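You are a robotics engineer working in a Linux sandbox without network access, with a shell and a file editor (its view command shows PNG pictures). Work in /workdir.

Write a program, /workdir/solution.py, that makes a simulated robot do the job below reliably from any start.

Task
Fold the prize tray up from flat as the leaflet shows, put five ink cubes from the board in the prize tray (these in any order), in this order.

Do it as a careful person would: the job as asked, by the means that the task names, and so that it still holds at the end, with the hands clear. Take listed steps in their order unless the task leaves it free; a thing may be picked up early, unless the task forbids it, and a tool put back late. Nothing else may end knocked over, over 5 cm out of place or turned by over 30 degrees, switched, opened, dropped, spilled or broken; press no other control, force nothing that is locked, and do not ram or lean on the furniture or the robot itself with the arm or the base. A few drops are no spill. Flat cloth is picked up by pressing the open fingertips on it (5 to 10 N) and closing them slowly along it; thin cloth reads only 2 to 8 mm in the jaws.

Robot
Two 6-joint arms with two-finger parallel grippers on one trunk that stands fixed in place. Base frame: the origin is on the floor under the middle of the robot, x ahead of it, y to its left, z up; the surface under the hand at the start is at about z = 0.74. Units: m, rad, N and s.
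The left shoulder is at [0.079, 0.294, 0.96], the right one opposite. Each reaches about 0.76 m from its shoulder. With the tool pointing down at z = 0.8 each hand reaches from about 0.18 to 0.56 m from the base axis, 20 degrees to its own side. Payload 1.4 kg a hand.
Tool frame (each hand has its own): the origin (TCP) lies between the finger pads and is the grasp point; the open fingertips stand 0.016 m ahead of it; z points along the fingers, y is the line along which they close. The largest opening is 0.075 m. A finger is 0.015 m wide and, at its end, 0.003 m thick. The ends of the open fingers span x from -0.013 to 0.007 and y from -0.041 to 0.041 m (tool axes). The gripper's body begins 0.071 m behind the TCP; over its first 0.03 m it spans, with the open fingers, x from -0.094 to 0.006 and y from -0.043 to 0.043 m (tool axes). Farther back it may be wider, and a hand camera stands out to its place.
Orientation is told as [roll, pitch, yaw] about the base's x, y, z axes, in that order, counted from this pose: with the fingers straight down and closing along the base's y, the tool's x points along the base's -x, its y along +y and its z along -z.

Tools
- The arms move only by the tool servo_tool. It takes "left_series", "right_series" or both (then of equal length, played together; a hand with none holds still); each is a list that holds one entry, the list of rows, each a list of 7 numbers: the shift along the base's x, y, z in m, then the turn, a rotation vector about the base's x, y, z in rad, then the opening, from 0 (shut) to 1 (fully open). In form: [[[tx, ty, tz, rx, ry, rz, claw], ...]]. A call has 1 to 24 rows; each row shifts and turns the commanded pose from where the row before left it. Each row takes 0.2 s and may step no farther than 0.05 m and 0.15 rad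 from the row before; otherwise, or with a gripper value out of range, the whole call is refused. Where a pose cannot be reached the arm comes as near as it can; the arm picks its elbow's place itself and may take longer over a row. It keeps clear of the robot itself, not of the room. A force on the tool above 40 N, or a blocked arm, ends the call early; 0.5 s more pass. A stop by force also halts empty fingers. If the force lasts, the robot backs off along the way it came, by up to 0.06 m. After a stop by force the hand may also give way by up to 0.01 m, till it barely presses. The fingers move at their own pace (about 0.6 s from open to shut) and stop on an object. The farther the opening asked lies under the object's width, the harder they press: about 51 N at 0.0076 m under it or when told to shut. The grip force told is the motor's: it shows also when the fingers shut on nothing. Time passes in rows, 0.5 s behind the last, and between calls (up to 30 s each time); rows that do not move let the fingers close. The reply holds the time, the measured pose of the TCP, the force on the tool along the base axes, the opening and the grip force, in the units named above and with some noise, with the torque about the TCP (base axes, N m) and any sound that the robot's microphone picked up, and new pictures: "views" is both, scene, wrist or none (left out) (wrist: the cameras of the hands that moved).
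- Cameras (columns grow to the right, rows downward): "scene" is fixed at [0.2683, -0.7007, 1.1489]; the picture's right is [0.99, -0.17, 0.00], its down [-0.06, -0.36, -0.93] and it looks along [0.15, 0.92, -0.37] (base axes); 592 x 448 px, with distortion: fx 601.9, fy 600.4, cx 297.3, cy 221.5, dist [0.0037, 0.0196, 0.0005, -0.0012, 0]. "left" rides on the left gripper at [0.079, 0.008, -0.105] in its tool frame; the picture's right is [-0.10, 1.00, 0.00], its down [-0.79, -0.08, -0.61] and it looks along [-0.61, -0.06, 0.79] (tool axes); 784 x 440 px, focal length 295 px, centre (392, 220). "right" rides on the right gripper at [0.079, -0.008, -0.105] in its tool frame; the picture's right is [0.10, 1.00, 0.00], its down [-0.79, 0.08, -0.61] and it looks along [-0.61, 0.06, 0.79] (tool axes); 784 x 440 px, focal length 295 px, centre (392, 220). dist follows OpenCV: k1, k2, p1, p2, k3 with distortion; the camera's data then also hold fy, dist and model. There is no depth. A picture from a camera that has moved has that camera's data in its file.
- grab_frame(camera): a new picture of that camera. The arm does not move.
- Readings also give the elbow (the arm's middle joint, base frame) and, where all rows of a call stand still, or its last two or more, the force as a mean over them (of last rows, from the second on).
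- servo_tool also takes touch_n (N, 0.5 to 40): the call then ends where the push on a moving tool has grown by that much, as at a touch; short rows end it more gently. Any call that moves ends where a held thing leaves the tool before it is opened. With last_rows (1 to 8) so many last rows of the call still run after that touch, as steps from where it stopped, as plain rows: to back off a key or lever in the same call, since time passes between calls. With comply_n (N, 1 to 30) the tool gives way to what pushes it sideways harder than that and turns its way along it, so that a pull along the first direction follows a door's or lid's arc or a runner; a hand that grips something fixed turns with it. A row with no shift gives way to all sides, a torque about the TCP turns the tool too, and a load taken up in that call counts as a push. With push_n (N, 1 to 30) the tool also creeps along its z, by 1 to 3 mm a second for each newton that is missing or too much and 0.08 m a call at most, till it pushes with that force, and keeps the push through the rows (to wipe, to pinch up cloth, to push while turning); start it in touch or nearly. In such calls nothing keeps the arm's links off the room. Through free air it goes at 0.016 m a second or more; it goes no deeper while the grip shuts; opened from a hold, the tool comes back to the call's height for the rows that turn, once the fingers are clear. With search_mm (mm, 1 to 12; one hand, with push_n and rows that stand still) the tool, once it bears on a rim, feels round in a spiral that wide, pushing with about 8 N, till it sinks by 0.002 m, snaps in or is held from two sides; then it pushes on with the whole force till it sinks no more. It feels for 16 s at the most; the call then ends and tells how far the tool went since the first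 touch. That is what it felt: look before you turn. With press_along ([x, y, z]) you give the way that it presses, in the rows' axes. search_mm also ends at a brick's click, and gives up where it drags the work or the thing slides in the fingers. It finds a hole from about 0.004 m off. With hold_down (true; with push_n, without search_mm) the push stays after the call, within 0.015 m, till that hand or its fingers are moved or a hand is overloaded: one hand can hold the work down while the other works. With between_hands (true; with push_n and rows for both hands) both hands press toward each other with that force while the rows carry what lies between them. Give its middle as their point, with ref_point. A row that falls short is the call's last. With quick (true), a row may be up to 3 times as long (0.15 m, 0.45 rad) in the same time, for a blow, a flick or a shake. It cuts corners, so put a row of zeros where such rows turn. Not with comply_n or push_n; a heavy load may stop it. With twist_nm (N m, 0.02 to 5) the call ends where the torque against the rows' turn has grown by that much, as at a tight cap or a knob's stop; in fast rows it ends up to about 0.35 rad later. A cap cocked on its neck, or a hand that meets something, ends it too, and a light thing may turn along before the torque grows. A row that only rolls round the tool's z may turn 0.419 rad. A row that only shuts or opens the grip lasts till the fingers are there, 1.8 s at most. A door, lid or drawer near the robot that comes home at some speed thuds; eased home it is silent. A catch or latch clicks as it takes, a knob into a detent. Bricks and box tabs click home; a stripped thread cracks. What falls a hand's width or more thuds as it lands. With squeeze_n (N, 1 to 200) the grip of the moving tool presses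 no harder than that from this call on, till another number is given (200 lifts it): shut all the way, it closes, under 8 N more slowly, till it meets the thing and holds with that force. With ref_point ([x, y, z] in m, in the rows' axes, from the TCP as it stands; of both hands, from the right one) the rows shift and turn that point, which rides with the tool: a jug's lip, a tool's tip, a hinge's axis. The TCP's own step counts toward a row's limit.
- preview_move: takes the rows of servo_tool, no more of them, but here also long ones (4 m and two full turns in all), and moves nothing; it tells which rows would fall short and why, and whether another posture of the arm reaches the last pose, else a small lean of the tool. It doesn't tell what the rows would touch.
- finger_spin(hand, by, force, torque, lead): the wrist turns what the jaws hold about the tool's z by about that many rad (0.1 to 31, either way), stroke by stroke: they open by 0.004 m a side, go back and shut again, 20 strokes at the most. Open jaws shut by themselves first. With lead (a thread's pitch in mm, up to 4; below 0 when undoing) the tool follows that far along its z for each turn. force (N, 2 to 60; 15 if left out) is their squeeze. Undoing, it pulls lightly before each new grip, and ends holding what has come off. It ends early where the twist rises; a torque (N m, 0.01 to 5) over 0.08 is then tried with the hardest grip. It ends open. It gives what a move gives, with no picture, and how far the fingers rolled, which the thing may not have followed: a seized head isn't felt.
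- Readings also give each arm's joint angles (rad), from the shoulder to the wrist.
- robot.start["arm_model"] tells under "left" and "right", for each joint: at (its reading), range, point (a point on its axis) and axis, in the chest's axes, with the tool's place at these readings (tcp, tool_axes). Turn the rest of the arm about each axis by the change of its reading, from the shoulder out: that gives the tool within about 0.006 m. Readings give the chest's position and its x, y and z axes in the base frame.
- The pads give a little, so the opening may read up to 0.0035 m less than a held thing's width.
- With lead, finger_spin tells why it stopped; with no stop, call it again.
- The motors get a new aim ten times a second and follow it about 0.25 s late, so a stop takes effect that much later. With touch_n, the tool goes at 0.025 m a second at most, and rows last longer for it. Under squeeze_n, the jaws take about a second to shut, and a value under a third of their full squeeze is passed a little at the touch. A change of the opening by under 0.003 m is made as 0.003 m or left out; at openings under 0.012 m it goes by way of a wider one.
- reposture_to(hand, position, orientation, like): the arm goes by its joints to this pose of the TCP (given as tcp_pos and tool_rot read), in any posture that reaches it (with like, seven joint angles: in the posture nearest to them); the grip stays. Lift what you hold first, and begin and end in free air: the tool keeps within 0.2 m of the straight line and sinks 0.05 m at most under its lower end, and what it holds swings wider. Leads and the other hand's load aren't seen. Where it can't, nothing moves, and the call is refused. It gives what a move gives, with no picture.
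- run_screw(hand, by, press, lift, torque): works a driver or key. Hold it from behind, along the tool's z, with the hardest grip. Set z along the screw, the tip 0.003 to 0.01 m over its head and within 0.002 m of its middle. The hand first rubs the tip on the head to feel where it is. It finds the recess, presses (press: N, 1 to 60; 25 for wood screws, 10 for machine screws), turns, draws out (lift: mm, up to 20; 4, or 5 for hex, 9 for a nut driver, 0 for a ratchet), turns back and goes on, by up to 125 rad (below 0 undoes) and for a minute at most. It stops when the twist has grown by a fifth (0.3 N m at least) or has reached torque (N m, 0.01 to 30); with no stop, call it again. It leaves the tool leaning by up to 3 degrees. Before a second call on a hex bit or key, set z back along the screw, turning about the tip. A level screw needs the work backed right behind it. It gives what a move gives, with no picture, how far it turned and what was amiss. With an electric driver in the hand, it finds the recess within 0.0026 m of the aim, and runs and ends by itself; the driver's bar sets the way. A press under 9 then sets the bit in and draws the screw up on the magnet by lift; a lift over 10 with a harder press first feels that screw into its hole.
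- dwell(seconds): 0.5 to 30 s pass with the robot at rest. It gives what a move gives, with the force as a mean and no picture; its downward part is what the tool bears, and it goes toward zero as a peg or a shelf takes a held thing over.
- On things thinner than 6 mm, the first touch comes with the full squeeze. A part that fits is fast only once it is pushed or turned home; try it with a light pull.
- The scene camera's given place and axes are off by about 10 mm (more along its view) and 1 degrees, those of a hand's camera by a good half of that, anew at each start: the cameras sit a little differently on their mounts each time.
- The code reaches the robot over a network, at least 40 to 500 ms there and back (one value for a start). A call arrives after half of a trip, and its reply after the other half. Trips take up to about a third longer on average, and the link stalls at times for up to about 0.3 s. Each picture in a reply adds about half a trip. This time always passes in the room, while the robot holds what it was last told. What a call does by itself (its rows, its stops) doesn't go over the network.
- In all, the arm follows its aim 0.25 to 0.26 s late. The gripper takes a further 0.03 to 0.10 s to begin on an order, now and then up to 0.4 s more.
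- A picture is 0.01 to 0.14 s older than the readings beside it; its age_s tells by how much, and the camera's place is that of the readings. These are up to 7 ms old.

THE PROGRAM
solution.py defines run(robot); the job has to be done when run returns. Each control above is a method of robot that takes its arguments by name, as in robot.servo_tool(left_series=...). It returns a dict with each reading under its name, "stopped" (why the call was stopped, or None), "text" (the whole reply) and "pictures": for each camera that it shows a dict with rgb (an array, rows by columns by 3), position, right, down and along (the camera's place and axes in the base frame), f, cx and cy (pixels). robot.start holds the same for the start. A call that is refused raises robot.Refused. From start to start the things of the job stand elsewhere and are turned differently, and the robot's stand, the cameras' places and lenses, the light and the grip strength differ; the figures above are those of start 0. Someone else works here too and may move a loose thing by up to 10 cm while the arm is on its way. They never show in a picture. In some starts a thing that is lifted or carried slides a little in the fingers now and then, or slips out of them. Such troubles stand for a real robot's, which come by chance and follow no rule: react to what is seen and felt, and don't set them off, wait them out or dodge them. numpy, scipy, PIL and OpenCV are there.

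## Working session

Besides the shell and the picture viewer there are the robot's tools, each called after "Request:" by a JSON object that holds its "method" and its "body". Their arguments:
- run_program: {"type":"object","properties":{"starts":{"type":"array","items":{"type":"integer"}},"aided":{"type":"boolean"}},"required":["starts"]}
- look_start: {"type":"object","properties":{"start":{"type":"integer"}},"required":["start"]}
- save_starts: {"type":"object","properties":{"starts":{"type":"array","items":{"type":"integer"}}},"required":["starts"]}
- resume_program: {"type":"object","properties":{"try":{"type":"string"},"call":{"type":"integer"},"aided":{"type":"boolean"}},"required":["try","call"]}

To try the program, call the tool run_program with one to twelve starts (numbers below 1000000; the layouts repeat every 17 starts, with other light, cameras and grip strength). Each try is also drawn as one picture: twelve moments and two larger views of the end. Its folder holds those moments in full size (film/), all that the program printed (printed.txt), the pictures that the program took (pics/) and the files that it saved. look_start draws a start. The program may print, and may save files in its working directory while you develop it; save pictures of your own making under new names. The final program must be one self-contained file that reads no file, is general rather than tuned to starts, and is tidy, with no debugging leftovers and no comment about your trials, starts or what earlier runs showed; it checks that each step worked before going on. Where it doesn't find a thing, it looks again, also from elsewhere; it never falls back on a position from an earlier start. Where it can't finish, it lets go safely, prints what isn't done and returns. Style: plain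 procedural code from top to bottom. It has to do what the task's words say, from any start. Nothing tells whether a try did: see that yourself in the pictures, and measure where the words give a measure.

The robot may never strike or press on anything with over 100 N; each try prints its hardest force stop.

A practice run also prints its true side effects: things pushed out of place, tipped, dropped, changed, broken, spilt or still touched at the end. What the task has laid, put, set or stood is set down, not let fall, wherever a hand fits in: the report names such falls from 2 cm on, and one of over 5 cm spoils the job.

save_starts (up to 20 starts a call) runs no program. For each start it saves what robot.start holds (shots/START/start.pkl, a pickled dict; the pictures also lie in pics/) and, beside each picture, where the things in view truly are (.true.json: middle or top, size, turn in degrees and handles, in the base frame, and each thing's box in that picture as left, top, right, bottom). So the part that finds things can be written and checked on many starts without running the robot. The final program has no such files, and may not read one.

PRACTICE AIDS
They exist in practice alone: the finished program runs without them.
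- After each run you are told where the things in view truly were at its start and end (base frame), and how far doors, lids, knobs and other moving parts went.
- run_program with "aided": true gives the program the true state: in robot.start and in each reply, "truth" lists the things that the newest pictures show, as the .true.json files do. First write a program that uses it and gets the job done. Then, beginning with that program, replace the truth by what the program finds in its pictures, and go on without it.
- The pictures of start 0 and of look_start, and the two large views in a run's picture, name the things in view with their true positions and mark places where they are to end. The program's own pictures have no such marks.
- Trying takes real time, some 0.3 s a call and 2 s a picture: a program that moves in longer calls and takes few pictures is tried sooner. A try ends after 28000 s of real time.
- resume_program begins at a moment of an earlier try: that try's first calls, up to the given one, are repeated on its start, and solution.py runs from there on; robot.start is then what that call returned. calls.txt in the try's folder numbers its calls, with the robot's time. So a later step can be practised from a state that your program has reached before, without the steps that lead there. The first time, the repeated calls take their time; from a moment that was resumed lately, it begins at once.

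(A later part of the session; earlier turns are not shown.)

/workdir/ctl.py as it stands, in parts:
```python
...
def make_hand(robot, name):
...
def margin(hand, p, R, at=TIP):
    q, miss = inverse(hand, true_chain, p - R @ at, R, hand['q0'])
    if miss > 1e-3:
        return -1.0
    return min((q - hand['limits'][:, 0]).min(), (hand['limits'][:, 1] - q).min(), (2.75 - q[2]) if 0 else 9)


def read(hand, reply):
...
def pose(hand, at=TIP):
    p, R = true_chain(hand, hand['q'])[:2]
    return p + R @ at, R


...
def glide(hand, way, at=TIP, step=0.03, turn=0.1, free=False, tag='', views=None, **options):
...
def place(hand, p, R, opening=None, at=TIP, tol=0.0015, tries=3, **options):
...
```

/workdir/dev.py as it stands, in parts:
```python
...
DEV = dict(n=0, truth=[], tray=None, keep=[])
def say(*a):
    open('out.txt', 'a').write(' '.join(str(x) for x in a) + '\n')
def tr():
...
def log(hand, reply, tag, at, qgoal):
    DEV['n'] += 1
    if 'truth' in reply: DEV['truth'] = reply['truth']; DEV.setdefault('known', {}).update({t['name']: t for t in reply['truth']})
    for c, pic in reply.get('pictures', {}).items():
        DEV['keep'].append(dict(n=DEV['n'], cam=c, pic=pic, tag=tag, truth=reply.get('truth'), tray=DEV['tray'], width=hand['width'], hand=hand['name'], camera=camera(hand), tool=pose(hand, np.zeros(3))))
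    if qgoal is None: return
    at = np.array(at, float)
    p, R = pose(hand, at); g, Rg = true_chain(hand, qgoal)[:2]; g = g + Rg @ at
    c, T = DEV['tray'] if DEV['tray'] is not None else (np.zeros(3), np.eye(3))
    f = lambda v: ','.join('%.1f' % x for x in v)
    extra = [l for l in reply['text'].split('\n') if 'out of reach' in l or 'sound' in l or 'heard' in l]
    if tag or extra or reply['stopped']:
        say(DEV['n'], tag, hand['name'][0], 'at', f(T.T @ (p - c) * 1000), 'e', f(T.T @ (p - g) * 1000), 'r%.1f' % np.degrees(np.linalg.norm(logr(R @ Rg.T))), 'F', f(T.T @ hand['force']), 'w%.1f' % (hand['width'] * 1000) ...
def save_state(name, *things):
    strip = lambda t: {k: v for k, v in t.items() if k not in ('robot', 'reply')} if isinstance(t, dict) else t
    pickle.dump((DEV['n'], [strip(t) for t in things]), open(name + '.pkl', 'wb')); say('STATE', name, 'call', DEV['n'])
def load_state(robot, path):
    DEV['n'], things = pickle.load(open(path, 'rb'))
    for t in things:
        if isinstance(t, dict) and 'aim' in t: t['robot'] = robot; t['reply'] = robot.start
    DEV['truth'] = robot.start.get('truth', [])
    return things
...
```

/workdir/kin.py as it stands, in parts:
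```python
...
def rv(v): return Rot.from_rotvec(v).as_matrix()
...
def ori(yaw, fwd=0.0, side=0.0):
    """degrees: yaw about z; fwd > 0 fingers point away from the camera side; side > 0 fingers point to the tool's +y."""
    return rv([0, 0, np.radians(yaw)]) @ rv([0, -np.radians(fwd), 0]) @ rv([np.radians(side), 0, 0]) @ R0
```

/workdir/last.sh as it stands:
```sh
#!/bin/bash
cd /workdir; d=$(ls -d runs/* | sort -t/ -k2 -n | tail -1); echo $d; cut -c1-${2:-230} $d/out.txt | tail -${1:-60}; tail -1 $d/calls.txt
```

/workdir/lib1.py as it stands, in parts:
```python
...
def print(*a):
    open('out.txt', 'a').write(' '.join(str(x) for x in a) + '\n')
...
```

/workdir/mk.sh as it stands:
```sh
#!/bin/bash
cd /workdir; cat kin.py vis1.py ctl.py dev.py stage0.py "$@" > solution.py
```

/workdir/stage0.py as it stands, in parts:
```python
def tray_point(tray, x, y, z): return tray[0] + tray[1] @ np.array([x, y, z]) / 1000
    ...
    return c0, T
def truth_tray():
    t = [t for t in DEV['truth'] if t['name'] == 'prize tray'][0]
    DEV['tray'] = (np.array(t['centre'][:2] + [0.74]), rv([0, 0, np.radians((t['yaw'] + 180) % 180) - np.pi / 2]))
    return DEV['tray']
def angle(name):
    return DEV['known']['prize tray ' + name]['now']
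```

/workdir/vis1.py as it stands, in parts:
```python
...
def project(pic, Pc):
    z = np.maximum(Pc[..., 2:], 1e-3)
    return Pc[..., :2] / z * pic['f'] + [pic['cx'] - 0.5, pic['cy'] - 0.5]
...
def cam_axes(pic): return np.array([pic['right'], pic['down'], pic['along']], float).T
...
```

```bash
cd /workdir
ls shots/3/pics; python3 - <<'E'
import json,glob,pickle,numpy as np
for s in range(17):
    T={}
    cubes=[]
    for f in glob.glob(f'shots/{s}/pics/*.true.json'):
        d=json.load(open(f))
        d=d if isinstance(d,list) else d.get('things',d)
        for t in d:
            if t['name']=='ink cube': cubes.append(tuple(t['centre'][:2]))
            else: T[t['name']]=t
    st=pickle.load(open(f'shots/{s}/start.pkl','rb'))
    g=lambda n:(T[n]['centre'][:2],T[n].get('yaw')) if n in T else None
    print(s,'tray',g('prize tray'),'board',g('board'),[ (k,T[k]['centre'],T[k].get('yaw'),T[k].get('size')) for k in T if 'leaflet' in k],st['chest position'], len(set(cubes)))
print([k for k in T])
E
```

```text
000_left.json
000_left.png
000_left.true.json
000_right.json
000_right.png
000_right.true.json
000_scene.json
000_scene.png
000_scene.true.json
0 tray ([0.366, 0.193], -110.0) board ([0.405, -0.11], -90.0) [] [-0.0, 0.0, 0.9599] 5
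1 tray ([0.468, 0.128], -110.0) board None [] [0.0, 0.0001, 0.9601] 5
2 tray ([0.391, 0.155], -103.0) board ([0.471, -0.162], 97.0) [] [0.0002, 0.0002, 0.9599] 5
3 tray ([0.371, 0.154], 85.0) board ([0.316, -0.175], 78.0) [] [0.0001, -0.0001, 0.9599] 5
4 tray ([0.336, 0.088], -87.0) board ([0.406, -0.204], -87.0) [] [0.0, 0.0001, 0.9601] 5
5 tray ([0.428, 0.117], -55.0) board ([0.397, -0.164], -93.0) [] [0.0001, 0.0001, 0.9601] 5
6 tray ([0.453, 0.238], -83.0) board ([0.394, -0.013], -91.0) [] [-0.0001, -0.0002, 0.9601] 5
7 tray ([0.531, 0.178], -90.0) board ([0.512, -0.061], -93.0) [] [-0.0002, 0.0001, 0.96] 5
8 tray ([0.364, 0.239], 111.0) board None [] [0.0, -0.0001, 0.9599] 5
9 tray ([0.386, 0.108], -119.0) board ([0.385, -0.12], 98.0) [] [0.0001, -0.0, 0.96] 5
10 tray ([0.492, 0.271], -63.0) board ([0.524, -0.062], -90.0) [] [-0.0, 0.0001, 0.96] 5
11 tray ([0.392, 0.31], 60.0) board None [] [-0.0, 0.0001, 0.9602] 5
12 tray ([0.402, 0.265], -87.0) board None [] [-0.0001, 0.0, 0.96] 5
13 tray ([0.433, 0.167], -86.0) board ([0.497, -0.163], -96.0) [] [-0.0001, 0.0, 0.9601] 5
14 tray ([0.51, 0.075], -82.0) board None [] [-0.0, -0.0, 0.9602] 5
15 tray ([0.394, 0.043], -112.0) board ([0.428, -0.244], 104.0) [] [0.0001, 0.0, 0.9601] 5
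16 tray ([0.427, 0.168], -28.0) board ([0.424, -0.159], -99.0) [] [-0.0001, 0.0001, 0.96] 5
['prize tray', 'prize tray inside', 'prize tray left front ear', 'prize tray front wall', 'prize tray left outer wall', 'prize tray left wall top', 'prize tray left inner wall', 'board', 'prize tray left back ear', 'prize tray back wall', 'prize tray right front ear']
```

```bash
cd /workdir; cat > t_map.py <<'E'
import pickle,sys
exec(open('kin.py').read()); exec(open('vis1.py').read())
tiles=[]
for s in range(17):
    st=pickle.load(open(f'shots/{s}/start.pkl','rb'))
    X,Y=np.meshgrid(np.arange(0.85,0.08,-0.003),np.arange(0.62,-0.45,-0.003),indexing='ij')
    P=np.stack([X,Y,0*X+0.74],-1)
    pic=st['pictures']['scene']
    Pc=(P-pic['position'])@cam_axes(pic); uv=project(pic,Pc)
    im=cv2.remap(pic['rgb'],uv[...,0].astype(np.float32),uv[...,1].astype(np.float32),cv2.INTER_LINEAR)
    im=np.ascontiguousarray(im[...,::-1])
    for x in (0.2,0.4,0.6):
        for y in (-0.2,0,0.2,0.4): cv2.drawMarker(im,(int((0.62-y)/0.003),int((0.85-x)/0.003)),(0,0,255),0,6)
    cv2.putText(im,'%d %s'%(s,np.round(pic['position'],2)),(3,15),0,0.45,(0,0,255),1); tiles.append(im)
tiles+= [tiles[0]*0]*3
cv2.imwrite('v/a.png',np.vstack([np.hstack(tiles[i:i+4]) for i in range(0,20,4)]))
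E
python3 t_map.py
```

```text
(no output)
```

View /workdir/v/a.png

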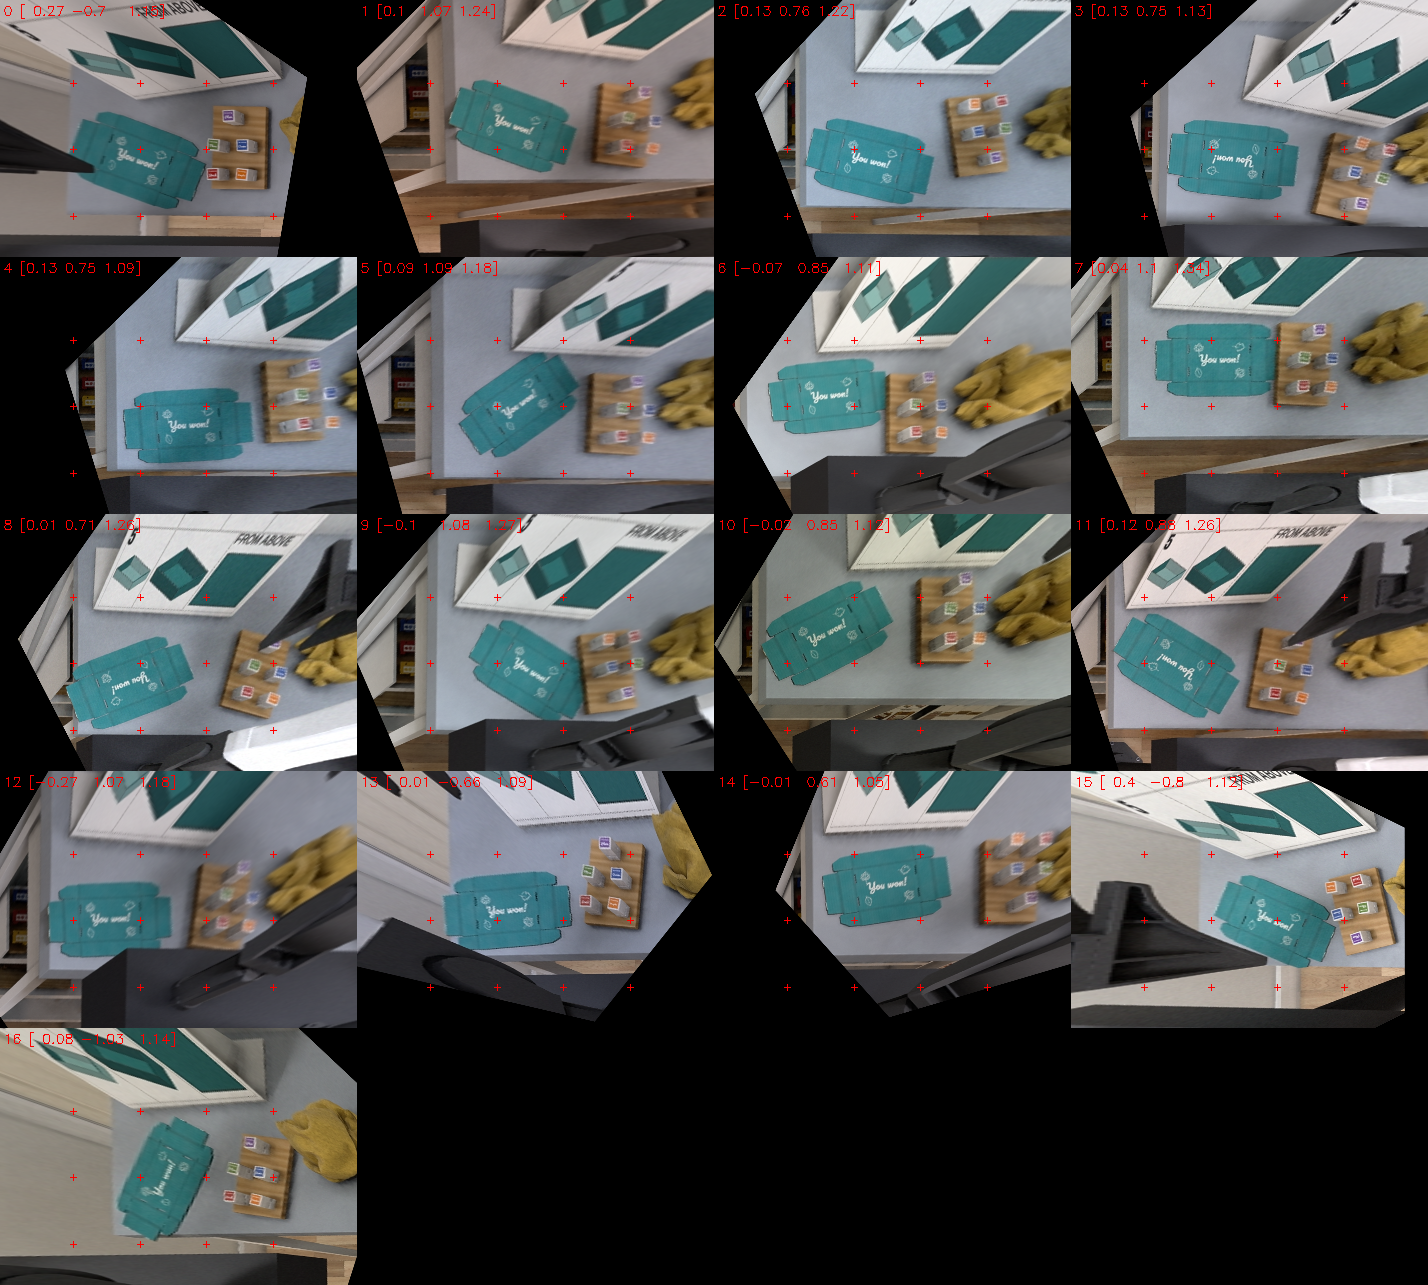

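```bash
cd /workdir
cat > t_r.py <<'E'
import pickle,types
exec(open('kin.py').read()); exec(open('vis1.py').read()); exec(open('ctl.py').read())
rb=types.SimpleNamespace(start=pickle.load(open('shots/3/start.pkl','rb')))
L,R=make_hand(rb,'left'),make_hand(rb,'right')
print(L['points'].round(3),L['limits'].round(2))
print('far wall: max outward lean at z=0 / z=35, by x of tip (rows) and y (cols)')
for x in (0.42,0.44,0.46,0.48,0.5):
    row=[]
    for y in (0.12,0.2,0.28,0.36):
        o=[]
        for z in (0.74,0.775):
            best=None
            for a in range(-20,40,2):
                if margin(L,np.array([x,y,z]),ori(-90,15,-a),np.array([0,0.025,0.016]))>0.03: best=a
            o.append(best)
        row.append(o)
    print(x,row)
print('holder: min fwd pitch with yaw 90 / yaw 60')
for x in (0.33,0.38,0.43,0.48):
    print(x,[[next((f for f in range(0,70,2) if margin(R,np.array([x,y,0.74]),ori(yaw,f))>0.05 and margin(R,np.array([x,y,0.80]),ori(yaw,f))>0.02),None) for yaw in (90,60)] for y in (0,0.05,0.1,0.15,0.2,0.25)])
E
python3 t_r.py
```

```text
[[0.06  0.3   0.919]
 [0.074 0.286 0.96 ]
 [0.133 0.228 1.211]
 [0.312 0.051 1.194]
 [0.34  0.023 1.12 ]
 [0.312 0.05  1.084]] [[-2.58  3.02]
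 [-1.54  2.06]
 [ 0.03  3.05]
 [-1.54  1.54]
 [ 0.03  3.11]
 [-2.06  2.06]]
far wall: max outward lean at z=0 / z=35, by x of tip (rows) and y (cols)
0.42 [[32, 30], [34, 30], [34, 30], [32, 28]]
0.44 [[28, 26], [30, 28], [30, 28], [28, 26]]
0.46 [[26, 24], [28, 26], [28, 24], [26, 24]]
0.48 [[22, 20], [24, 22], [24, 22], [22, 20]]
0.5 [[20, 18], [22, 20], [22, 20], [20, 18]]
holder: min fwd pitch with yaw 90 / yaw 60
0.33 [[0, 0], [0, 0], [0, 0], [10, 10], [20, 20], [32, 30]]
0.38 [[0, 0], [0, 0], [6, 8], [18, 16], [28, 26], [38, 34]]
0.43 [[0, 0], [4, 6], [16, 14], [26, 22], [36, 32], [48, 40]]
0.48 [[6, 8], [18, 16], [28, 22], [38, 30], [48, 38], [60, 48]]
```

```bash
cd /workdir; cat > e4.py <<'E'
def fold_long(L, tray, side, name, P=6, press=4, alpha=14, fwd=20):
    c, T = tray
    W = lambda x, y, z: tray_point(tray, x, y, z)
    w = 0.045; at = np.array([0.006, side * w / 2, 0.016]); y = 80
    O = T @ rv([0, side * np.radians(alpha), 0]) @ ori(-90, fwd)
    def polar(th, r, drop=0):
        return W(side * (63.3 + r * np.cos(np.radians(th))), y, r * np.sin(np.radians(th)) - drop)
    def force(th, along, perp):
        t = np.radians(th)
        return T @ np.array([-side * (along * np.cos(t) + perp * np.sin(t)), 0, perp * np.cos(t) - along * np.sin(t)])
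    def seen():
        p = T.T @ (pose(L, at)[0] - c) * 1000
        return np.degrees(np.arctan2(p[2], side * p[0] - 63.3)), np.hypot(p[2], side * p[0] - 63.3)
    glide(L, [(pose(L, at)[0] * [1, 1, 0] + [0, 0, 0.82],), (polar(0, 50, -70), O, w)], at, free=True)
    for attempt in range(3):
        place(L, polar(0, 49, -8), O, w, at)
        glide(L, [(polar(0, 49, -0.5),), (None, None, None, [0, 0, -press])], at, step=0.004, tag='down')
        glide(L, [(polar(0, 44, -0.5), None, None, force(0, P + press * 0.8, -press)), ()], at, step=0.004, tag='touch')
        glide(L, [(polar(2, 44), None, None, force(2, P, 1))], at, step=0.004, tag='th2')
        for th in (8, 16, 24, 32):
            glide(L, [(polar(th, 44), None, None, force(th, P, 1 + th / 25))], at, step=0.004, tag='th%d' % th)
        glide(L, [(polar(20, 46), None, None, np.zeros(3)), (polar(12, 54),)], at, step=0.005, tag='let go')
        if angle(name) > 7: break
        glide(L, [(polar(12, 54, -10),)], at)
    else: return
    place(L, polar(0, 51, -3), O, w, at, tol=0.002, tag='seat')
    glide(L, [(polar(12, 43, 6), None, None, force(12, 3, 0))] + [(polar(th, 43, 6), None, None, force(th, 5, min(2.7, th / 12))) for th in (20, 30, 40, 50)], at, step=0.005, tag='50')
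    glide(L, [(polar(60, 36), None, None, force(60, 2, 3)), (polar(75, 33), None, None, force(75, 0, 3.8)), (polar(90, 33), None, None, force(90, 0, 3.8))], at, step=0.005, tag='90')
    for peak in (105, 120, 135, 150, 160):
        glide(L, [(polar(th, 33), None, None, force(th, 0, 4)) for th in range(90, peak + 1, 5)] + [()], at, step=0.005, tag='to%d' % peak)
        say('      tip angle %.0f r %.0f' % seen())
        glide(L, [(polar(th, 33), None, None, force(th, 0, max(0, 4 - (peak - th) / 10))) for th in range(peak, 49, -10)] + [()], at, step=0.008, tag='   back', views='wrist')
        if angle(name) > 85: break
    glide(L, [(pose(L, at)[0] + T @ [side * 0.01, 0, 0.06],)], at, views='both', tag='away')
def exp(robot):
    L, R, tray = load_state(robot, '/workdir/runs/006_start3/cal.pkl'); DEV['tray'] = tray
    W = lambda x, y, z: tray_point(tray, x, y, z)
    c, T = tray
    place(L, W(0, 0, 20), T @ ori(0), 0.074)
    glide(L, [(W(0, 0, 2),), (None, None, None, [0, 0, -8])], step=0.005, tag='press', views='both')
    glide(L, [(W(0, 0, 2), T @ ori(20))], turn=0.05, tag='turn')
    glide(L, [(W(0, 0, 2), T @ ori(0))], turn=0.05, tag='turn back')
    glide(L, [(W(-30, 0, 2),)], step=0.006, tag='drag')
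    glide(L, [(W(25, 0, 2),)], step=0.006, tag='drag back')
    glide(L, [(pose(L)[0], None, None, [0, 0, 0]), (W(10, 0, 60),), (W(-60, 120, 80), T @ ori(-90, 20))], tag='up', views='both')
    tray = truth_tray(); c, T = tray
    place(R, W(0, -60, 70), T @ ori(88, 30), 0.0)
    place(R, W(0, -60, 12), T @ ori(88, 30), 0.0)
    glide(R, [(W(0, -60, 5),), (None, None, None, [0, 0, -22])], step=0.005, tag='hold')
    fold_long(L, tray, -1, 'back wall')
    fold_long(L, truth_tray(), 1, 'front wall')
    save_state('up', L, R, tray)
E
./mk.sh e4.py
```

```text
(no output)
```

Request:
{"method": "resume_program", "body": {"try": "006_start3", "call": 28, "aided": true}}

```text
start 3: the program ran to its end; ended at 176 s after 89 calls; force stops 0; side effects: prize tray is still touched; picture: runs/020_start3/film.png
truly, at the start (base frame, m): prize tray middle [0.371, 0.154, 0.741], turned 85.0 degrees; ink cube middle [0.402, -0.154, 0.76], turned 73.0 degrees; prize tray inside top [0.367, 0.154, 0.742], turned 85.0 degrees; ink cube middle [0.308, -0.213, 0.76], turned 74.0 degrees; ink cube middle [0.324, -0.137, 0.76], turned 80.0 degrees; ink cube middle [0.238, -0.158, 0.76], turned 82.0 degrees; ink cube middle [0.386, -0.23, 0.76], turned 81.0 degrees; prize tray left back ear middle [0.276, 0.041, 0.741], turned to 0.0 degrees (shut 90.0, open 0.0); board middle [0.316, -0.175, 0.745], turned 78.0 degrees; prize tray left outer wall middle [0.36, 0.036, 0.741], turned to 0.0 degrees (shut 90.0, open 0.0); prize tray left wall top middle [0.358, 0.012, 0.741], turned to 0.0 degrees (shut 90.0, open 0.0); prize tray left inner wall middle [0.356, -0.012, 0.741], turned to 0.0 degrees (shut 90.0, open 0.0); prize tray back wall middle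 [0.286, 0.162, 0.741], turned to 0.0 degrees (shut 90.0, open 0.0); leaf-stamped t-shirt middle [0.398, -0.406, 0.77], its own corners (two of the hem, then the upper outer ends) [[0.417, -0.358, 0.742], [0.412, -0.423, 0.741], [0.415, -0.49, 0.741], [0.359, -0.344, 0.741]], the middle of its top edge [0.387, -0.459, 0.767], 21% lying open; prize tray left front ear middle [0.443, 0.026, 0.741], turned to 0.0 degrees (shut 90.0, open 0.0); prize tray front wall middle [0.456, 0.146, 0.741], turned to 0.0 degrees (shut 90.0, open 0.0)
truly, at the end (base frame, m): prize tray middle [0.373, 0.156, 0.741], turned 85.0 degrees; ink cube middle [0.402, -0.154, 0.76], turned 73.0 degrees; prize tray inside top [0.369, 0.156, 0.742], turned 85.0 degrees; ink cube middle [0.308, -0.213, 0.76], turned 74.0 degrees; ink cube middle [0.324, -0.137, 0.76], turned 80.0 degrees; ink cube middle [0.238, -0.158, 0.76], turned 82.0 degrees; ink cube middle [0.386, -0.23, 0.76], turned 81.0 degrees; prize tray left outer wall middle [0.363, 0.038, 0.741], turned to 0.0 degrees (shut 90.0, open 0.0); prize tray right front ear middle [0.467, 0.269, 0.741], turned to 0.0 degrees (shut 90.0, open 0.0); prize tray left wall top middle [0.361, 0.014, 0.741], turned to -0.0 degrees (shut 90.0, open 0.0); prize tray front wall middle [0.458, 0.149, 0.741], turned to 0.0 degrees (shut 90.0, open 0.0); prize tray left inner wall middle [0.359, -0.01, 0.741], turned to -0.0 degrees (shut 90.0, open 0.0); prize tray left back ear middle [0.279, 0.042, 0.741], turned to 0.1 degrees (shut 90.0, open 0.0); prize tray left front ear middle [0.446, 0.028, 0.741], turned to 0.1 degrees (shut 90.0, open 0.0); prize tray back wall middle [0.287, 0.163, 0.741], turned to 0.0 degrees (shut 90.0, open 0.0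); prize tray right outer wall middle [0.383, 0.273, 0.741], turned to 0.1 degrees (shut 90.0, open 0.0)
truly, parts that move: prize tray left back ear turns from 90 (shut) to 0 (open) degrees: 0 at the start, 0 to 0.1 on the way, 0.1 at the end; prize tray left outer wall turns from 90 (shut) to 0 (open) degrees: 0 at the start, 0 to 0.1 on the way, 0 at the end; prize tray left wall top turns from 90 (shut) to 0 (open) degrees: 0 at the start, 0 to 0 on the way, -0 at the end; prize tray left inner wall turns from 90 (shut) to 0 (open) degrees: 0 at the start, 0 to 0 on the way, -0 at the end; prize tray back wall turns from 90 (shut) to 0 (open) degrees: 0 at the start, 0 to 0 on the way, 0 at the end; prize tray left front ear turns from 90 (shut) to 0 (open) degrees: 0 at the start, 0 to 0.1 on the way, 0.1 at the end; prize tray front wall turns from 90 (shut) to 0 (open) degrees: 0 at the start, 0 to 0.1 on the way, 0 at the end; prize tray right back ear turns from 90 (shut) to 0 (open) degrees: 0 at the start, 0 to 0 on the way, 0 at the end
```

```bash
cd /workdir; ./last.sh 90 170
```

```text
runs/020_start3
32 press l at 0.7,-0.8,2.3 e 0.7,-0.8,0.3 r0.6 F -0.6,0.6,8.9 w73.5  | [371, 154, 741] 85.0 t0 
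33 turn l at -3.1,-2.4,2.1 e -3.1,-2.4,0.1 r1.5 F 0.4,-1.5,5.5 w73.5  | [371, 154, 741] 85.0 t0 
34 turn back l at -6.6,-0.4,2.4 e -6.6,-0.4,0.4 r2.4 F -5.4,2.4,9.9 w73.5  | [372, 154, 741] 85.0 t0 
35 drag l at -9.6,-0.9,3.0 e 20.4,-0.9,1.0 r3.5 F 6.3,-0.1,6.0 w73.5  | [372, 154, 741] 85.0 t0 
36 drag back l at -4.1,1.3,2.6 e -29.1,1.3,0.6 r6.6 F -9.7,1.3,7.9 w73.5  | [372, 154, 741] 85.0 t0 
37 up l at -57.4,118.9,80.1 e 2.6,-1.1,0.1 r0.2 F 3.2,-1.0,0.8 w73.5  | [372, 154, 741] 85.0 t0 
43 hold r at -2.5,-63.5,0.3 e -2.5,-3.5,-4.7 r0.5 F -1.4,-2.8,24.9 w0.0  | [372, 154, 741] 85.0 t0 
48 down l at -113.3,80.9,1.2 e -1.0,0.9,0.7 r0.7 F -2.3,2.8,14.6 w44.4  | [372, 155, 741] 85.0 t0 
49 touch l at -61.6,81.1,15.6 e 45.7,1.1,15.1 r8.0 F -2.8,-0.1,2.0 w44.7  | [372, 154, 741] 85.0 t0 
50 th2 l at -58.2,80.0,20.9 e 49.1,0.0,19.4 r8.9 F 1.3,1.0,-1.3 w44.7  | [372, 155, 741] 85.0 t0 
51 th8 l at -60.1,80.1,24.1 e 46.8,0.1,18.0 r8.7 F 1.6,-0.7,-1.8 w44.7  | [372, 155, 741] 85.0 t0 
52 th16 l at -65.6,81.0,26.9 e 40.0,1.0,14.7 r7.7 F -0.4,0.3,-4.3 w44.7  | [372, 155, 741] 85.0 t0 
53 th24 l at -64.6,81.2,32.5 e 38.9,1.2,14.6 r7.4 F -1.6,-1.2,-2.7 w44.7  | [372, 155, 741] 85.0 t0 
54 th32 l at -64.0,81.3,36.4 e 36.6,1.3,13.1 r7.1 F -1.2,-1.1,-2.8 w44.7  | [372, 155, 741] 85.0 t0 
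55 let go l at -114.3,81.2,11.8 e 1.8,1.2,0.5 r0.5 F 4.1,0.5,-0.9 w44.7  | [372, 155, 741] 85.0 t0 
60 down l at -114.3,79.5,1.1 e -2.0,-0.5,0.6 r0.9 F -1.4,1.5,16.6 w44.7  | [372, 155, 741] 85.0 t0 
61 touch l at -61.7,78.8,16.0 e 45.7,-1.2,15.5 r8.3 F -1.9,-1.2,2.3 w44.7  | [372, 155, 741] 85.0 t0 
62 th2 l at -59.4,77.7,19.7 e 47.9,-2.3,18.2 r9.0 F 5.2,0.6,-3.0 w44.7  | [372, 155, 741] 85.0 t0 
63 th8 l at -61.3,78.3,23.8 e 45.6,-1.7,17.7 r8.8 F 3.0,0.5,-1.7 w44.7  | [372, 155, 741] 85.0 t0 
64 th16 l at -66.3,78.1,27.0 e 39.3,-1.9,14.9 r8.0 F -1.6,1.2,-4.0 w44.7  | [372, 155, 741] 85.0 t0 
65 th24 l at -66.3,78.8,32.1 e 37.2,-1.2,14.2 r7.5 F 0.2,-0.2,-2.6 w44.7  | [372, 155, 741] 85.0 t0 
66 th32 l at -63.9,79.0,36.6 e 36.7,-1.0,13.3 r7.5 F -0.7,-0.7,-3.5 w44.7  | [372, 155, 741] 85.0 t0 
67 let go l at -114.9,79.3,10.9 e 1.2,-0.7,-0.3 r0.3 F 2.8,0.5,-0.5 w44.7  | [372, 155, 741] 85.0 t0 
72 down l at -117.2,80.1,1.3 e -4.9,0.1,0.8 r0.8 F -2.0,2.0,13.9 w44.7  | [372, 155, 741] 85.0 t0 
73 touch l at -62.8,80.1,16.4 e 44.5,0.1,15.8 r8.7 F -0.6,-0.7,2.3 w44.7  | [373, 155, 741] 85.0 t0 
74 th2 l at -61.8,79.6,20.4 e 45.5,-0.4,18.9 r9.0 F 2.5,-0.8,-1.1 w44.7  | [373, 155, 741] 85.0 t0 
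75 th8 l at -68.7,80.1,21.1 e 38.2,0.1,15.0 r7.7 F -0.7,-0.7,-3.0 w44.7  | [373, 155, 741] 85.0 t0 
76 th16 l at -68.1,80.1,27.7 e 37.5,0.1,15.5 r7.8 F -1.3,-0.3,-2.9 w44.7  | [373, 155, 741] 85.0 t0 
77 th24 l at -67.6,80.6,32.3 e 35.9,0.6,14.4 r7.7 F -0.4,-0.3,-2.5 w44.7  | [373, 155, 741] 85.0 t0 
78 th32 l at -66.6,80.6,37.2 e 34.1,0.6,13.8 r7.1 F 0.6,-1.6,-3.6 w44.7  | [373, 155, 741] 85.0 t0 
79 let go l at -117.4,81.4,11.0 e -1.3,1.4,-0.2 r0.5 F 3.4,2.4,-1.1 w44.7  | [373, 155, 741] 85.0 t0 
85 down l at 111.8,79.8,1.2 e -0.5,-0.2,0.7 r0.4 F -2.4,-0.3,4.5 w44.7  | [373, 155, 741] 85.0 t0 
86 touch l at 105.5,79.8,1.4 e -1.8,-0.2,0.9 r0.5 F 9.9,0.4,3.5 w45.0  | [373, 155, 741] 85.0 t0 
87 th2 l at 106.6,79.5,1.8 e -0.7,-0.5,0.3 r0.5 F 3.7,-1.2,-1.5 w45.0  | [373, 155, 741] 85.0 t0 
88 th8 l at 107.0,79.4,2.5 e 0.1,-0.6,-3.6 r0.5 F 1.7,0.0,-1.1 w45.0  | [372, 155, 741] 85.0 t0 
89 th16 l at 79.1,80.8,7.2 e -26.5,0.8,-4.9 r5.6 F 3.0,1.3,-0.7 w44.7  | [372, 155, 741] 85.0 t0 
90 th24 l at 74.4,80.4,11.4 e -29.1,0.4,-6.5 r6.5 F 8.0,0.6,-2.7 w44.7  | [372, 155, 741] 85.0 t0 
91 th32 l at 70.7,80.7,16.8 e -29.9,0.7,-6.6 r6.5 F 7.4,-0.1,-1.4 w44.7  | [373, 155, 741] 85.0 t0 
92 let go l at 119.0,80.8,17.7 e 2.9,0.8,6.4 r0.8 F -9.3,-1.0,0.7 w44.7  | [373, 155, 741] 85.0 t0 
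97 down l at 111.3,79.3,1.0 e -1.0,-0.7,0.5 r0.1 F -2.3,0.4,4.7 w44.7  | [373, 155, 741] 85.0 t0 
98 touch l at 108.8,79.2,1.6 e 1.5,-0.8,1.1 r0.9 F 10.9,-0.3,6.7 w45.0  | [373, 155, 741] 85.0 t0 
99 th2 l at 106.5,79.0,1.7 e -0.7,-1.0,0.2 r0.9 F 6.8,-0.0,-0.4 w45.0  | [373, 155, 741] 85.0 t0 
100 th8 l at 106.4,79.0,1.8 e -0.5,-1.0,-4.4 r0.9 F 2.5,0.7,-1.0 w45.0  | [373, 155, 741] 85.0 t0 
101 th16 l at 98.3,79.7,3.9 e -7.3,-0.3,-8.2 r1.7 F 8.2,-0.9,-1.1 w44.7  | [373, 155, 741] 85.0 t0 
102 th24 l at 72.0,80.3,5.7 e -31.5,0.3,-12.2 r7.2 F 6.0,0.5,-1.5 w44.7  | [373, 155, 741] 85.0 t0 
103 th32 l at 68.6,80.4,11.1 e -32.0,0.4,-12.2 r7.1 F 4.7,0.0,-2.3 w44.7  | [373, 155, 741] 85.0 t0 
104 let go l at 115.3,80.4,9.9 e -0.8,0.4,-1.4 r0.2 F -7.6,-0.5,1.3 w44.7  | [373, 155, 741] 85.0 t0 
109 down l at 109.0,79.3,1.1 e -3.3,-0.7,0.6 r0.9 F -4.1,-0.6,7.0 w44.4  | [373, 156, 741] 85.0 t0 
110 touch l at 106.7,79.3,1.3 e -0.6,-0.7,0.8 r0.4 F 8.7,0.5,8.3 w45.0  | [373, 156, 741] 85.0 t0 
111 th2 l at 107.6,79.5,1.6 e 0.4,-0.5,0.1 r0.3 F 8.2,0.8,1.8 w44.7  | [373, 156, 741] 85.0 t0 
112 th8 l at 106.4,79.4,1.7 e -0.5,-0.6,-4.5 r0.5 F 6.6,0.5,0.4 w45.0  | [373, 156, 741] 85.0 t0 
113 th16 l at 106.1,79.6,1.8 e 0.5,-0.4,-10.3 r0.4 F 9.2,0.0,-1.8 w45.0  | [373, 156, 741] 85.0 t0 
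114 th24 l at 77.7,81.0,4.3 e -25.8,1.0,-13.6 r5.6 F 5.0,-0.3,-1.6 w44.7  | [373, 156, 741] 85.0 t0 
115 th32 l at 69.1,80.8,6.5 e -31.5,0.8,-16.8 r7.0 F 4.4,1.9,-1.1 w44.7  | [373, 156, 741] 85.0 t0 
116 let go l at 115.5,80.6,8.9 e -0.6,0.6,-2.3 r0.5 F -7.4,0.2,0.1 w44.7  | [373, 156, 741] 85.0 t0 
STATE up call 117
117 175.5 s servo_tool
```

```bash
cd /workdir
cat > e5.py <<'E'
def pinch_lift(L, tray, side, name, squeeze, press, bias, top=14):
    c, T = tray
    W = lambda x, y, z: tray_point(tray, x, y, z)
    O = lambda s: T @ rv([0, -side * np.radians(s), 0]) @ ori(-90, 0, 0)
    pin = lambda w: np.array([0, -side * w / 2, 0.016])
    w = 0.074; x = 38 * side
    place(L, W(x, 0, 10), O(-1.5), w, pin(w))
    glide(L, [(W(x, 0, 2), O(-1.5 - bias)), (None, None, None, [0, 0, -press])], pin(w), step=0.005)
    out = ['side %d sq %d pr %d bias %d: F%.0f' % (side, squeeze, press, bias, L['force'][2])]
    def to(s, w, claw, rows=1, **k):
        R1 = O(s); p1 = W(x, 0, 2) - R1 @ pin(w)
        L['opening'] = claw
        glide(L, [(p1, R1, claw)] + [()] * rows, np.zeros(3), turn=0.04, step=0.004, **k)
        out.append('w%.0f a%.0f' % (L['width'] * 1000, angle(name)))
    to(-1.5 - bias, 0.068, 0, squeeze_n=squeeze)
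    for s in (4, 9, top):
        to(s, 0.068, 0, 0)
        if L['width'] < 0.042: break
    w = min(0.074, L['width'] + 0.01)
    to(top, 0.068, w)
    glide(L, [(pose(L)[0], None, None, [0, 0, 0]), (pose(L)[0] + [0, 0, 0.03], O(0), 0.074)], views='wrist')
    say(*out, '|', tr())
    return angle(name)
def flatten(L, tray, side):
    W = lambda x, y, z: tray_point(tray, x, y, z)
    place(L, W(side * 98, 0, 20), tray[1] @ ori(-90), 0.0, tol=0.004)
    glide(L, [(W(side * 98, 0, 2),), (None, None, None, [0, 0, -8]), (None, None, None, [0, 0, 0]), (W(side * 98, 0, 20),)], step=0.01)
def exp(robot):
    L, R, tray = load_state(robot, '/workdir/runs/006_start3/cal.pkl'); DEV['tray'] = tray
    glide(L, [(tray_point(tray, 0, 0, 60), tray[1] @ ori(-90))], free=True, views='both')
    for squeeze, press, bias in ((14, 20, 0), (20, 22, 0), (20, 22, 3), (10, 22, 3), (30, 22, 2), (14, 14, 2)):
        for side, name in ((-1, 'back wall'), (1, 'front wall')):
            if pinch_lift(L, truth_tray(), side, name, squeeze, press, bias) > 1:
                glide(L, [(tray_point(tray, 0, 0, 40),)], views='both')
E
python3 - <<'E'
s=open('/workdir/e5.py').read()
s=s.replace("                glide(L, [(tray_point(tray, 0, 0, 40),)], views='both')\n","                flatten(L, truth_tray(), side); say('   flat', tr())\n")
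open('/workdir/e5.py','w').write(s)
s=open('/workdir/stage0.py').read()
s=s.replace("""def truth_tray():
    t = [t for t in DEV['truth'] if t['name'] == 'prize tray'][0]""","""def truth_tray():
    t = DEV['known']['prize tray']""")
open('/workdir/stage0.py','w').write(s)
E
./mk.sh e5.py
```

```text
(no output)
```

Request:
{"method": "resume_program", "body": {"try": "006_start3", "call": 28, "aided": true}}

```text
start 3: the program ran to its end; ended at 231 s after 101 calls; force stops 0; side effects: none; picture: runs/021_start3/film.png
truly, at the start (base frame, m): prize tray middle [0.371, 0.154, 0.741], turned 85.0 degrees; ink cube middle [0.402, -0.154, 0.76], turned 73.0 degrees; prize tray inside top [0.367, 0.154, 0.742], turned 85.0 degrees; ink cube middle [0.308, -0.213, 0.76], turned 74.0 degrees; ink cube middle [0.324, -0.137, 0.76], turned 80.0 degrees; ink cube middle [0.238, -0.158, 0.76], turned 82.0 degrees; ink cube middle [0.386, -0.23, 0.76], turned 81.0 degrees; prize tray left back ear middle [0.276, 0.041, 0.741], turned to 0.0 degrees (shut 90.0, open 0.0); board middle [0.316, -0.175, 0.745], turned 78.0 degrees; prize tray left outer wall middle [0.36, 0.036, 0.741], turned to 0.0 degrees (shut 90.0, open 0.0); prize tray left wall top middle [0.358, 0.012, 0.741], turned to 0.0 degrees (shut 90.0, open 0.0); prize tray left inner wall middle [0.356, -0.012, 0.741], turned to 0.0 degrees (shut 90.0, open 0.0); prize tray back wall middle [0.286, 0.162, 0.741], turned to 0.0 degrees (shut 90.0, open 0.0); leaf-stamped t-shirt middle [0.398, -0.406, 0.77], its own corners (two of the hem, then the upper outer ends) [[0.417, -0.358, 0.742], [0.412, -0.423, 0.741], [0.415, -0.49, 0.741], [0.359, -0.344, 0.741]], the middle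 of its top edge [0.387, -0.459, 0.767], 21% lying open; prize tray left front ear middle [0.443, 0.026, 0.741], turned to 0.0 degrees (shut 90.0, open 0.0); prize tray front wall middle [0.456, 0.146, 0.741], turned to 0.0 degrees (shut 90.0, open 0.0)
truly, at the end (base frame, m): prize tray middle [0.348, 0.151, 0.741], turned 84.0 degrees; ink cube middle [0.402, -0.154, 0.76], turned 73.0 degrees; prize tray inside top [0.344, 0.152, 0.742], turned 84.0 degrees; ink cube middle [0.308, -0.213, 0.76], turned 74.0 degrees; ink cube middle [0.324, -0.137, 0.76], turned 80.0 degrees; ink cube middle [0.238, -0.158, 0.76], turned 82.0 degrees; ink cube middle [0.386, -0.23, 0.76], turned 81.0 degrees; prize tray front wall middle [0.433, 0.142, 0.741], turned to 0.2 degrees (shut 90.0, open 0.0); prize tray left front ear middle [0.418, 0.022, 0.741], turned to 0.8 degrees (shut 90.0, open 0.0); prize tray right front ear middle [0.444, 0.262, 0.741], turned to 0.9 degrees (shut 90.0, open 0.0); prize tray left outer wall middle [0.335, 0.034, 0.741], turned to 0.1 degrees (shut 90.0, open 0.0); prize tray right outer wall middle [0.361, 0.268, 0.741], turned to 0.3 degrees (shut 90.0, open 0.0); prize tray left wall top middle [0.332, 0.01, 0.741], turned to 0.0 degrees (shut 90.0, open 0.0); prize tray back wall middle [0.263, 0.16, 0.741], turned to 0.4 degrees (shut 90.0, open 0.0); prize tray right wall top middle [0.363, 0.293, 0.741], turned to -0.0 degrees (shut 90.0, open 0.0); prize tray left inner wall middle [0.33, -0.014, 0.741], turned to 0.0 degrees (shut 90.0, open 0.0)
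truly, parts that move: prize tray left back ear turns from 90 (shut) to 0 (open) degrees: 0 at the start, 0 to 0.3 on the way, 0.3 at the end; prize tray left outer wall turns from 90 (shut) to 0 (open) degrees: 0 at the start, 0 to 0.6 on the way, 0.1 at the end; prize tray left wall top turns from 90 (shut) to 0 (open) degrees: 0 at the start, 0 to 0.1 on the way, 0 at the end; prize tray left inner wall turns from 90 (shut) to 0 (open) degrees: 0 at the start, 0 to 0.1 on the way, 0 at the end; prize tray back wall turns from 90 (shut) to 0 (open) degrees: 0 at the start, 0 to 11 on the way, 0.4 at the end; prize tray left front ear turns from 90 (shut) to 0 (open) degrees: 0 at the start, 0 to 0.9 on the way, 0.8 at the end; prize tray front wall turns from 90 (shut) to 0 (open) degrees: 0 at the start, 0 to 9.5 on the way, 0.2 at the end; prize tray right back ear turns from 90 (shut) to 0 (open) degrees: 0 at the start, 0 to 0.4 on the way, 0.3 at the end
```

```bash
cd /workdir; ./last.sh 90 170
```

```text
runs/021_start3
side -1 sq 14 pr 20 bias 0: F24 w67 a0 w67 a8 w47 a0 w26 a0 w35 a0 | [368, 154, 741] 85.0 t0 
side 1 sq 14 pr 20 bias 0: F19 w69 a0 w69 a8 w56 a0 w33 a0 w42 a0 | [372, 153, 741] 85.0 t0 
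side -1 sq 20 pr 22 bias 0: F25 w65 a0 w64 a8 w38 a0 w48 a0 | [369, 153, 741] 85.0 t0 
side 1 sq 20 pr 22 bias 0: F21 w68 a1 w61 a9 w37 a0 w46 a0 | [370, 153, 741] 85.0 t0 
side -1 sq 20 pr 22 bias 3: F27 w55 a0 w52 a9 w23 a0 w33 a0 | [367, 154, 741] 85.0 t0 
side 1 sq 20 pr 22 bias 3: F22 w58 a0 w44 a10 w14 a0 w23 a0 | [367, 153, 741] 85.0 t0 
side -1 sq 10 pr 22 bias 3: F28 w59 a0 w42 a0 w17 a0 w27 a0 | [364, 154, 741] 85.0 t0 
side 1 sq 10 pr 22 bias 3: F22 w52 a0 w49 a9 w9 a0 w19 a0 | [366, 152, 741] 85.0 t0 
side -1 sq 30 pr 22 bias 2: F26 w53 a1 w37 a11 w46 a0 | [370, 151, 741] 85.0 t0 
side 1 sq 30 pr 22 bias 2: F22 w54 a1 w8 a0 w17 a0 | [359, 151, 741] 85.0 t0 lfe:1 low:1 rfe:1 
side -1 sq 14 pr 14 bias 2: F20 w63 a0 w44 a0 w20 a0 w29 a0 | [353, 151, 741] 84.0 t0 lfe:? rfe:? 
side 1 sq 14 pr 14 bias 2: F13 w59 a0 w38 a0 w47 a0 | [348, 151, 741] 84.0 t0 lfe:1 rfe:1 
129 230.8 s servo_tool
```

```bash
cd /workdir; tail -28 runs/008_start3/solution.py; echo; cut -c1-150 runs/007_start3/out.txt | tail -42
```

```text
def truth_tray():
    t = [t for t in DEV['truth'] if t['name'] == 'prize tray'][0]
    DEV['tray'] = (np.array(t['centre'][:2] + [0.74]), rv([0, 0, np.radians((t['yaw'] + 180) % 180) - np.pi / 2]))
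    return DEV['tray']
def angle(name):
    return [t['now'] for t in DEV['truth'] if t['name'] == 'prize tray ' + name][0]
def run(robot):
    L, R, tray = load_state(robot, '/workdir/runs/006_start3/cal.pkl'); DEV['tray'] = tray
    pin = lambda w: np.array([0, w / 2, 0.016])
    for sq, push, turn, fwd, s0 in ((6, 12, 0.12, 0, 2), (10, 16, 0.12, 0, 3), (10, 16, 0.05, 0, 3), (14, 20, 0.1, 0, 3), (10, 16, 0.1, 25, 3)):
        say('variant', sq, push, turn, fwd, s0)
        c, T = tray
        W = lambda x, y, z: tray_point(tray, x, y, z)
        O = lambda s: T @ rv([0, -np.radians(s), 0]) @ ori(-90, fwd, 0)
        pin = lambda w: np.array([0.006 if fwd > 0 else 0, w / 2, 0.016])
        w = 0.074
        place(L, W(-39, 0, 40), O(s0), w, pin(w), views='wrist')
        glide(L, [(W(-39, 0, 2),), (None, None, None, [0, 0, -push])], pin(w), step=0.005)
        glide(L, [(W(-42, 0, 2), None, 0.052), (), ()], pin(w), tag='close', squeeze_n=sq)
        x = -107.3 + L['width'] * 1000
        w = L['width']
        glide(L, [(W(x, 0, 2), O(-20), w - 0.02)], pin(w), turn=turn, tag='arc', views='both')
        if angle('back wall') > 15: break
        glide(L, [(pose(L)[0] + [0, 0, 0.01], None, None, [0, 0, 0])])
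        glide(L, [(W(-30, 0, 70), O(0), 0.07), ()], free=True)
        tray = relocate_flat(L, tray)
    save_state('up', L, R, tray)
    dump()

32 press l at -48.4,-1.3,1.8 e -3.4,-1.3,-0.2 r0.7 F -0.4,0.9,16.3 w67.5  | [371, 154, 741] 85.0 t0 
33 close l at -49.2,-1.5,1.8 e -1.2,-1.5,-0.2 r0.8 F 1.4,0.7,9.6 w55.8  | [367, 154, 741] 85.0 t0 
34 arc5 l at -54.2,-0.4,1.8 e -2.7,-0.4,-0.2 r0.6 F -2.6,-0.1,12.2 w55.8  | [367, 154, 741] 85.0 t0 bw:5 
35 arc10 l at -54.1,-0.7,1.8 e -2.6,-0.7,-0.2 r0.6 F -2.6,0.8,13.1 w55.5  | [367, 154, 741] 85.0 t0 bw:10 
36 arc20 l at -50.7,-0.7,1.2 e 0.8,-0.7,-0.8 r0.6 F -2.0,0.3,10.4 w45.0  | [365, 154, 741] 85.0 t0 
37 arc30 l at -50.6,-1.1,0.8 e 0.9,-1.1,-1.2 r0.6 F -1.7,0.7,10.7 w42.0  | [365, 154, 741] 85.0 t0 
38 arc45 l at -51.6,-1.2,1.0 e -0.1,-1.2,-1.0 r0.4 F -1.9,0.3,11.4 w38.7  | [364, 154, 741] 85.0 t0 
39 arc60 l at -53.2,-1.3,1.1 e -1.7,-1.3,-0.9 r0.5 F -3.6,-0.5,10.9 w32.4  | [363, 154, 741] 85.0 t0 
40 arc75 l at -54.6,-1.4,0.8 e -3.1,-1.4,-1.2 r1.0 F -2.9,0.3,10.2 w22.8  | [361, 154, 741] 84.0 t0 
41 arc90 l at -56.6,-1.9,0.7 e -5.1,-1.9,-1.3 r1.2 F -1.7,-0.4,11.4 w12.9  | [360, 154, 741] 84.0 t0 
42 unload l at -51.1,-0.5,7.9 e 0.4,-0.5,-0.1 r0.5 F -0.5,-0.7,-1.9 w11.1  | [359, 154, 741] 84.0 t0 
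43 open l at -30.5,-1.6,8.0 e 1.0,-1.6,-0.0 r0.4 F 2.2,-0.7,-1.0 w69.9  | [359, 154, 741] 84.0 t0 
44 up l at -62.9,-2.0,95.5 e 1.6,-0.3,-0.9 r0.6 F -0.7,0.2,-3.7 w69.9  | [359, 154, 741] 84.0 t0 
```

```bash
cd /workdir
cat > e5.py <<'E'
def pinch_lift(L, tray, out, edge, name, squeeze, press, top, turn):
    c, T = tray
    out = T @ np.array(out, float); axis = np.cross(out, [0, 0, 1.0])
    R_ = T @ ori(-90 if abs((T.T @ out)[0]) > 0.5 else 0)
    sg = -np.sign(R_[:, 1] @ out)
    O = lambda s: rv(axis * np.radians(s)) @ R_
    pin = lambda w: np.array([0, sg * w / 2, 0.016])
    w = 0.074; P = lambda z: c + out * (edge - 69) / 1000 + [0, 0, z / 1000]
    glide(L, [(P(50), O(0), w)], pin(w), free=True)
    place(L, P(10), O(-1.5), w, pin(w))
    glide(L, [(P(2), O(-1.5)), (None, None, None, [0, 0, -press])], pin(w), step=0.005, views='wrist')
    log_ = ['%s sq %d pr %d top %d turn %.2f: F%.0f' % (name, squeeze, press, top, turn, L['force'][2])]
    L['opening'] = 0.052
    glide(L, [(P(2) - O(-1.5) @ pin(0.068), None, 0.052), ()], np.zeros(3), squeeze_n=squeeze)
    log_.append('w%.0f' % (L['width'] * 1000))
    w = L['width']
    glide(L, [(pose(L, pin(w))[0] * [1, 1, 0] + [0, 0, P(2)[2]], O(top), 0.052)], pin(w), turn=turn)
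    log_.append('w%.0f %s' % (L['width'] * 1000, tr()))
    glide(L, [(None, None, 0.074)], pin(w))
    glide(L, [(pose(L)[0], None, None, [0, 0, 0]), (pose(L)[0] + [0, 0, 0.03], O(0), 0.074)], views='wrist')
    say(*log_, '|', tr())
def exp(robot):
    L, R, tray = load_state(robot, '/workdir/runs/006_start3/cal.pkl'); DEV['tray'] = tray
    glide(L, [(tray_point(tray, 0, 0, 60), tray[1] @ ori(-90))], free=True, views='both')
    pinch_lift(L, truth_tray(), [-1, 0, 0], 107.3, 'near', 16, 20, 22, 0.14)
    pinch_lift(L, truth_tray(), [1, 0, 0], 107.3, 'far', 16, 20, 22, 0.07)
    pinch_lift(L, truth_tray(), [0, 1, 0], 187.5, 'left', 16, 20, 24, 0.14)
    pinch_lift(L, truth_tray(), [0, -1, 0], 187.5, 'right', 16, 20, 24, 0.07)
    save_state('up', L, R, tray)
E
./mk.sh e5.py
```

```text
(no output)
```

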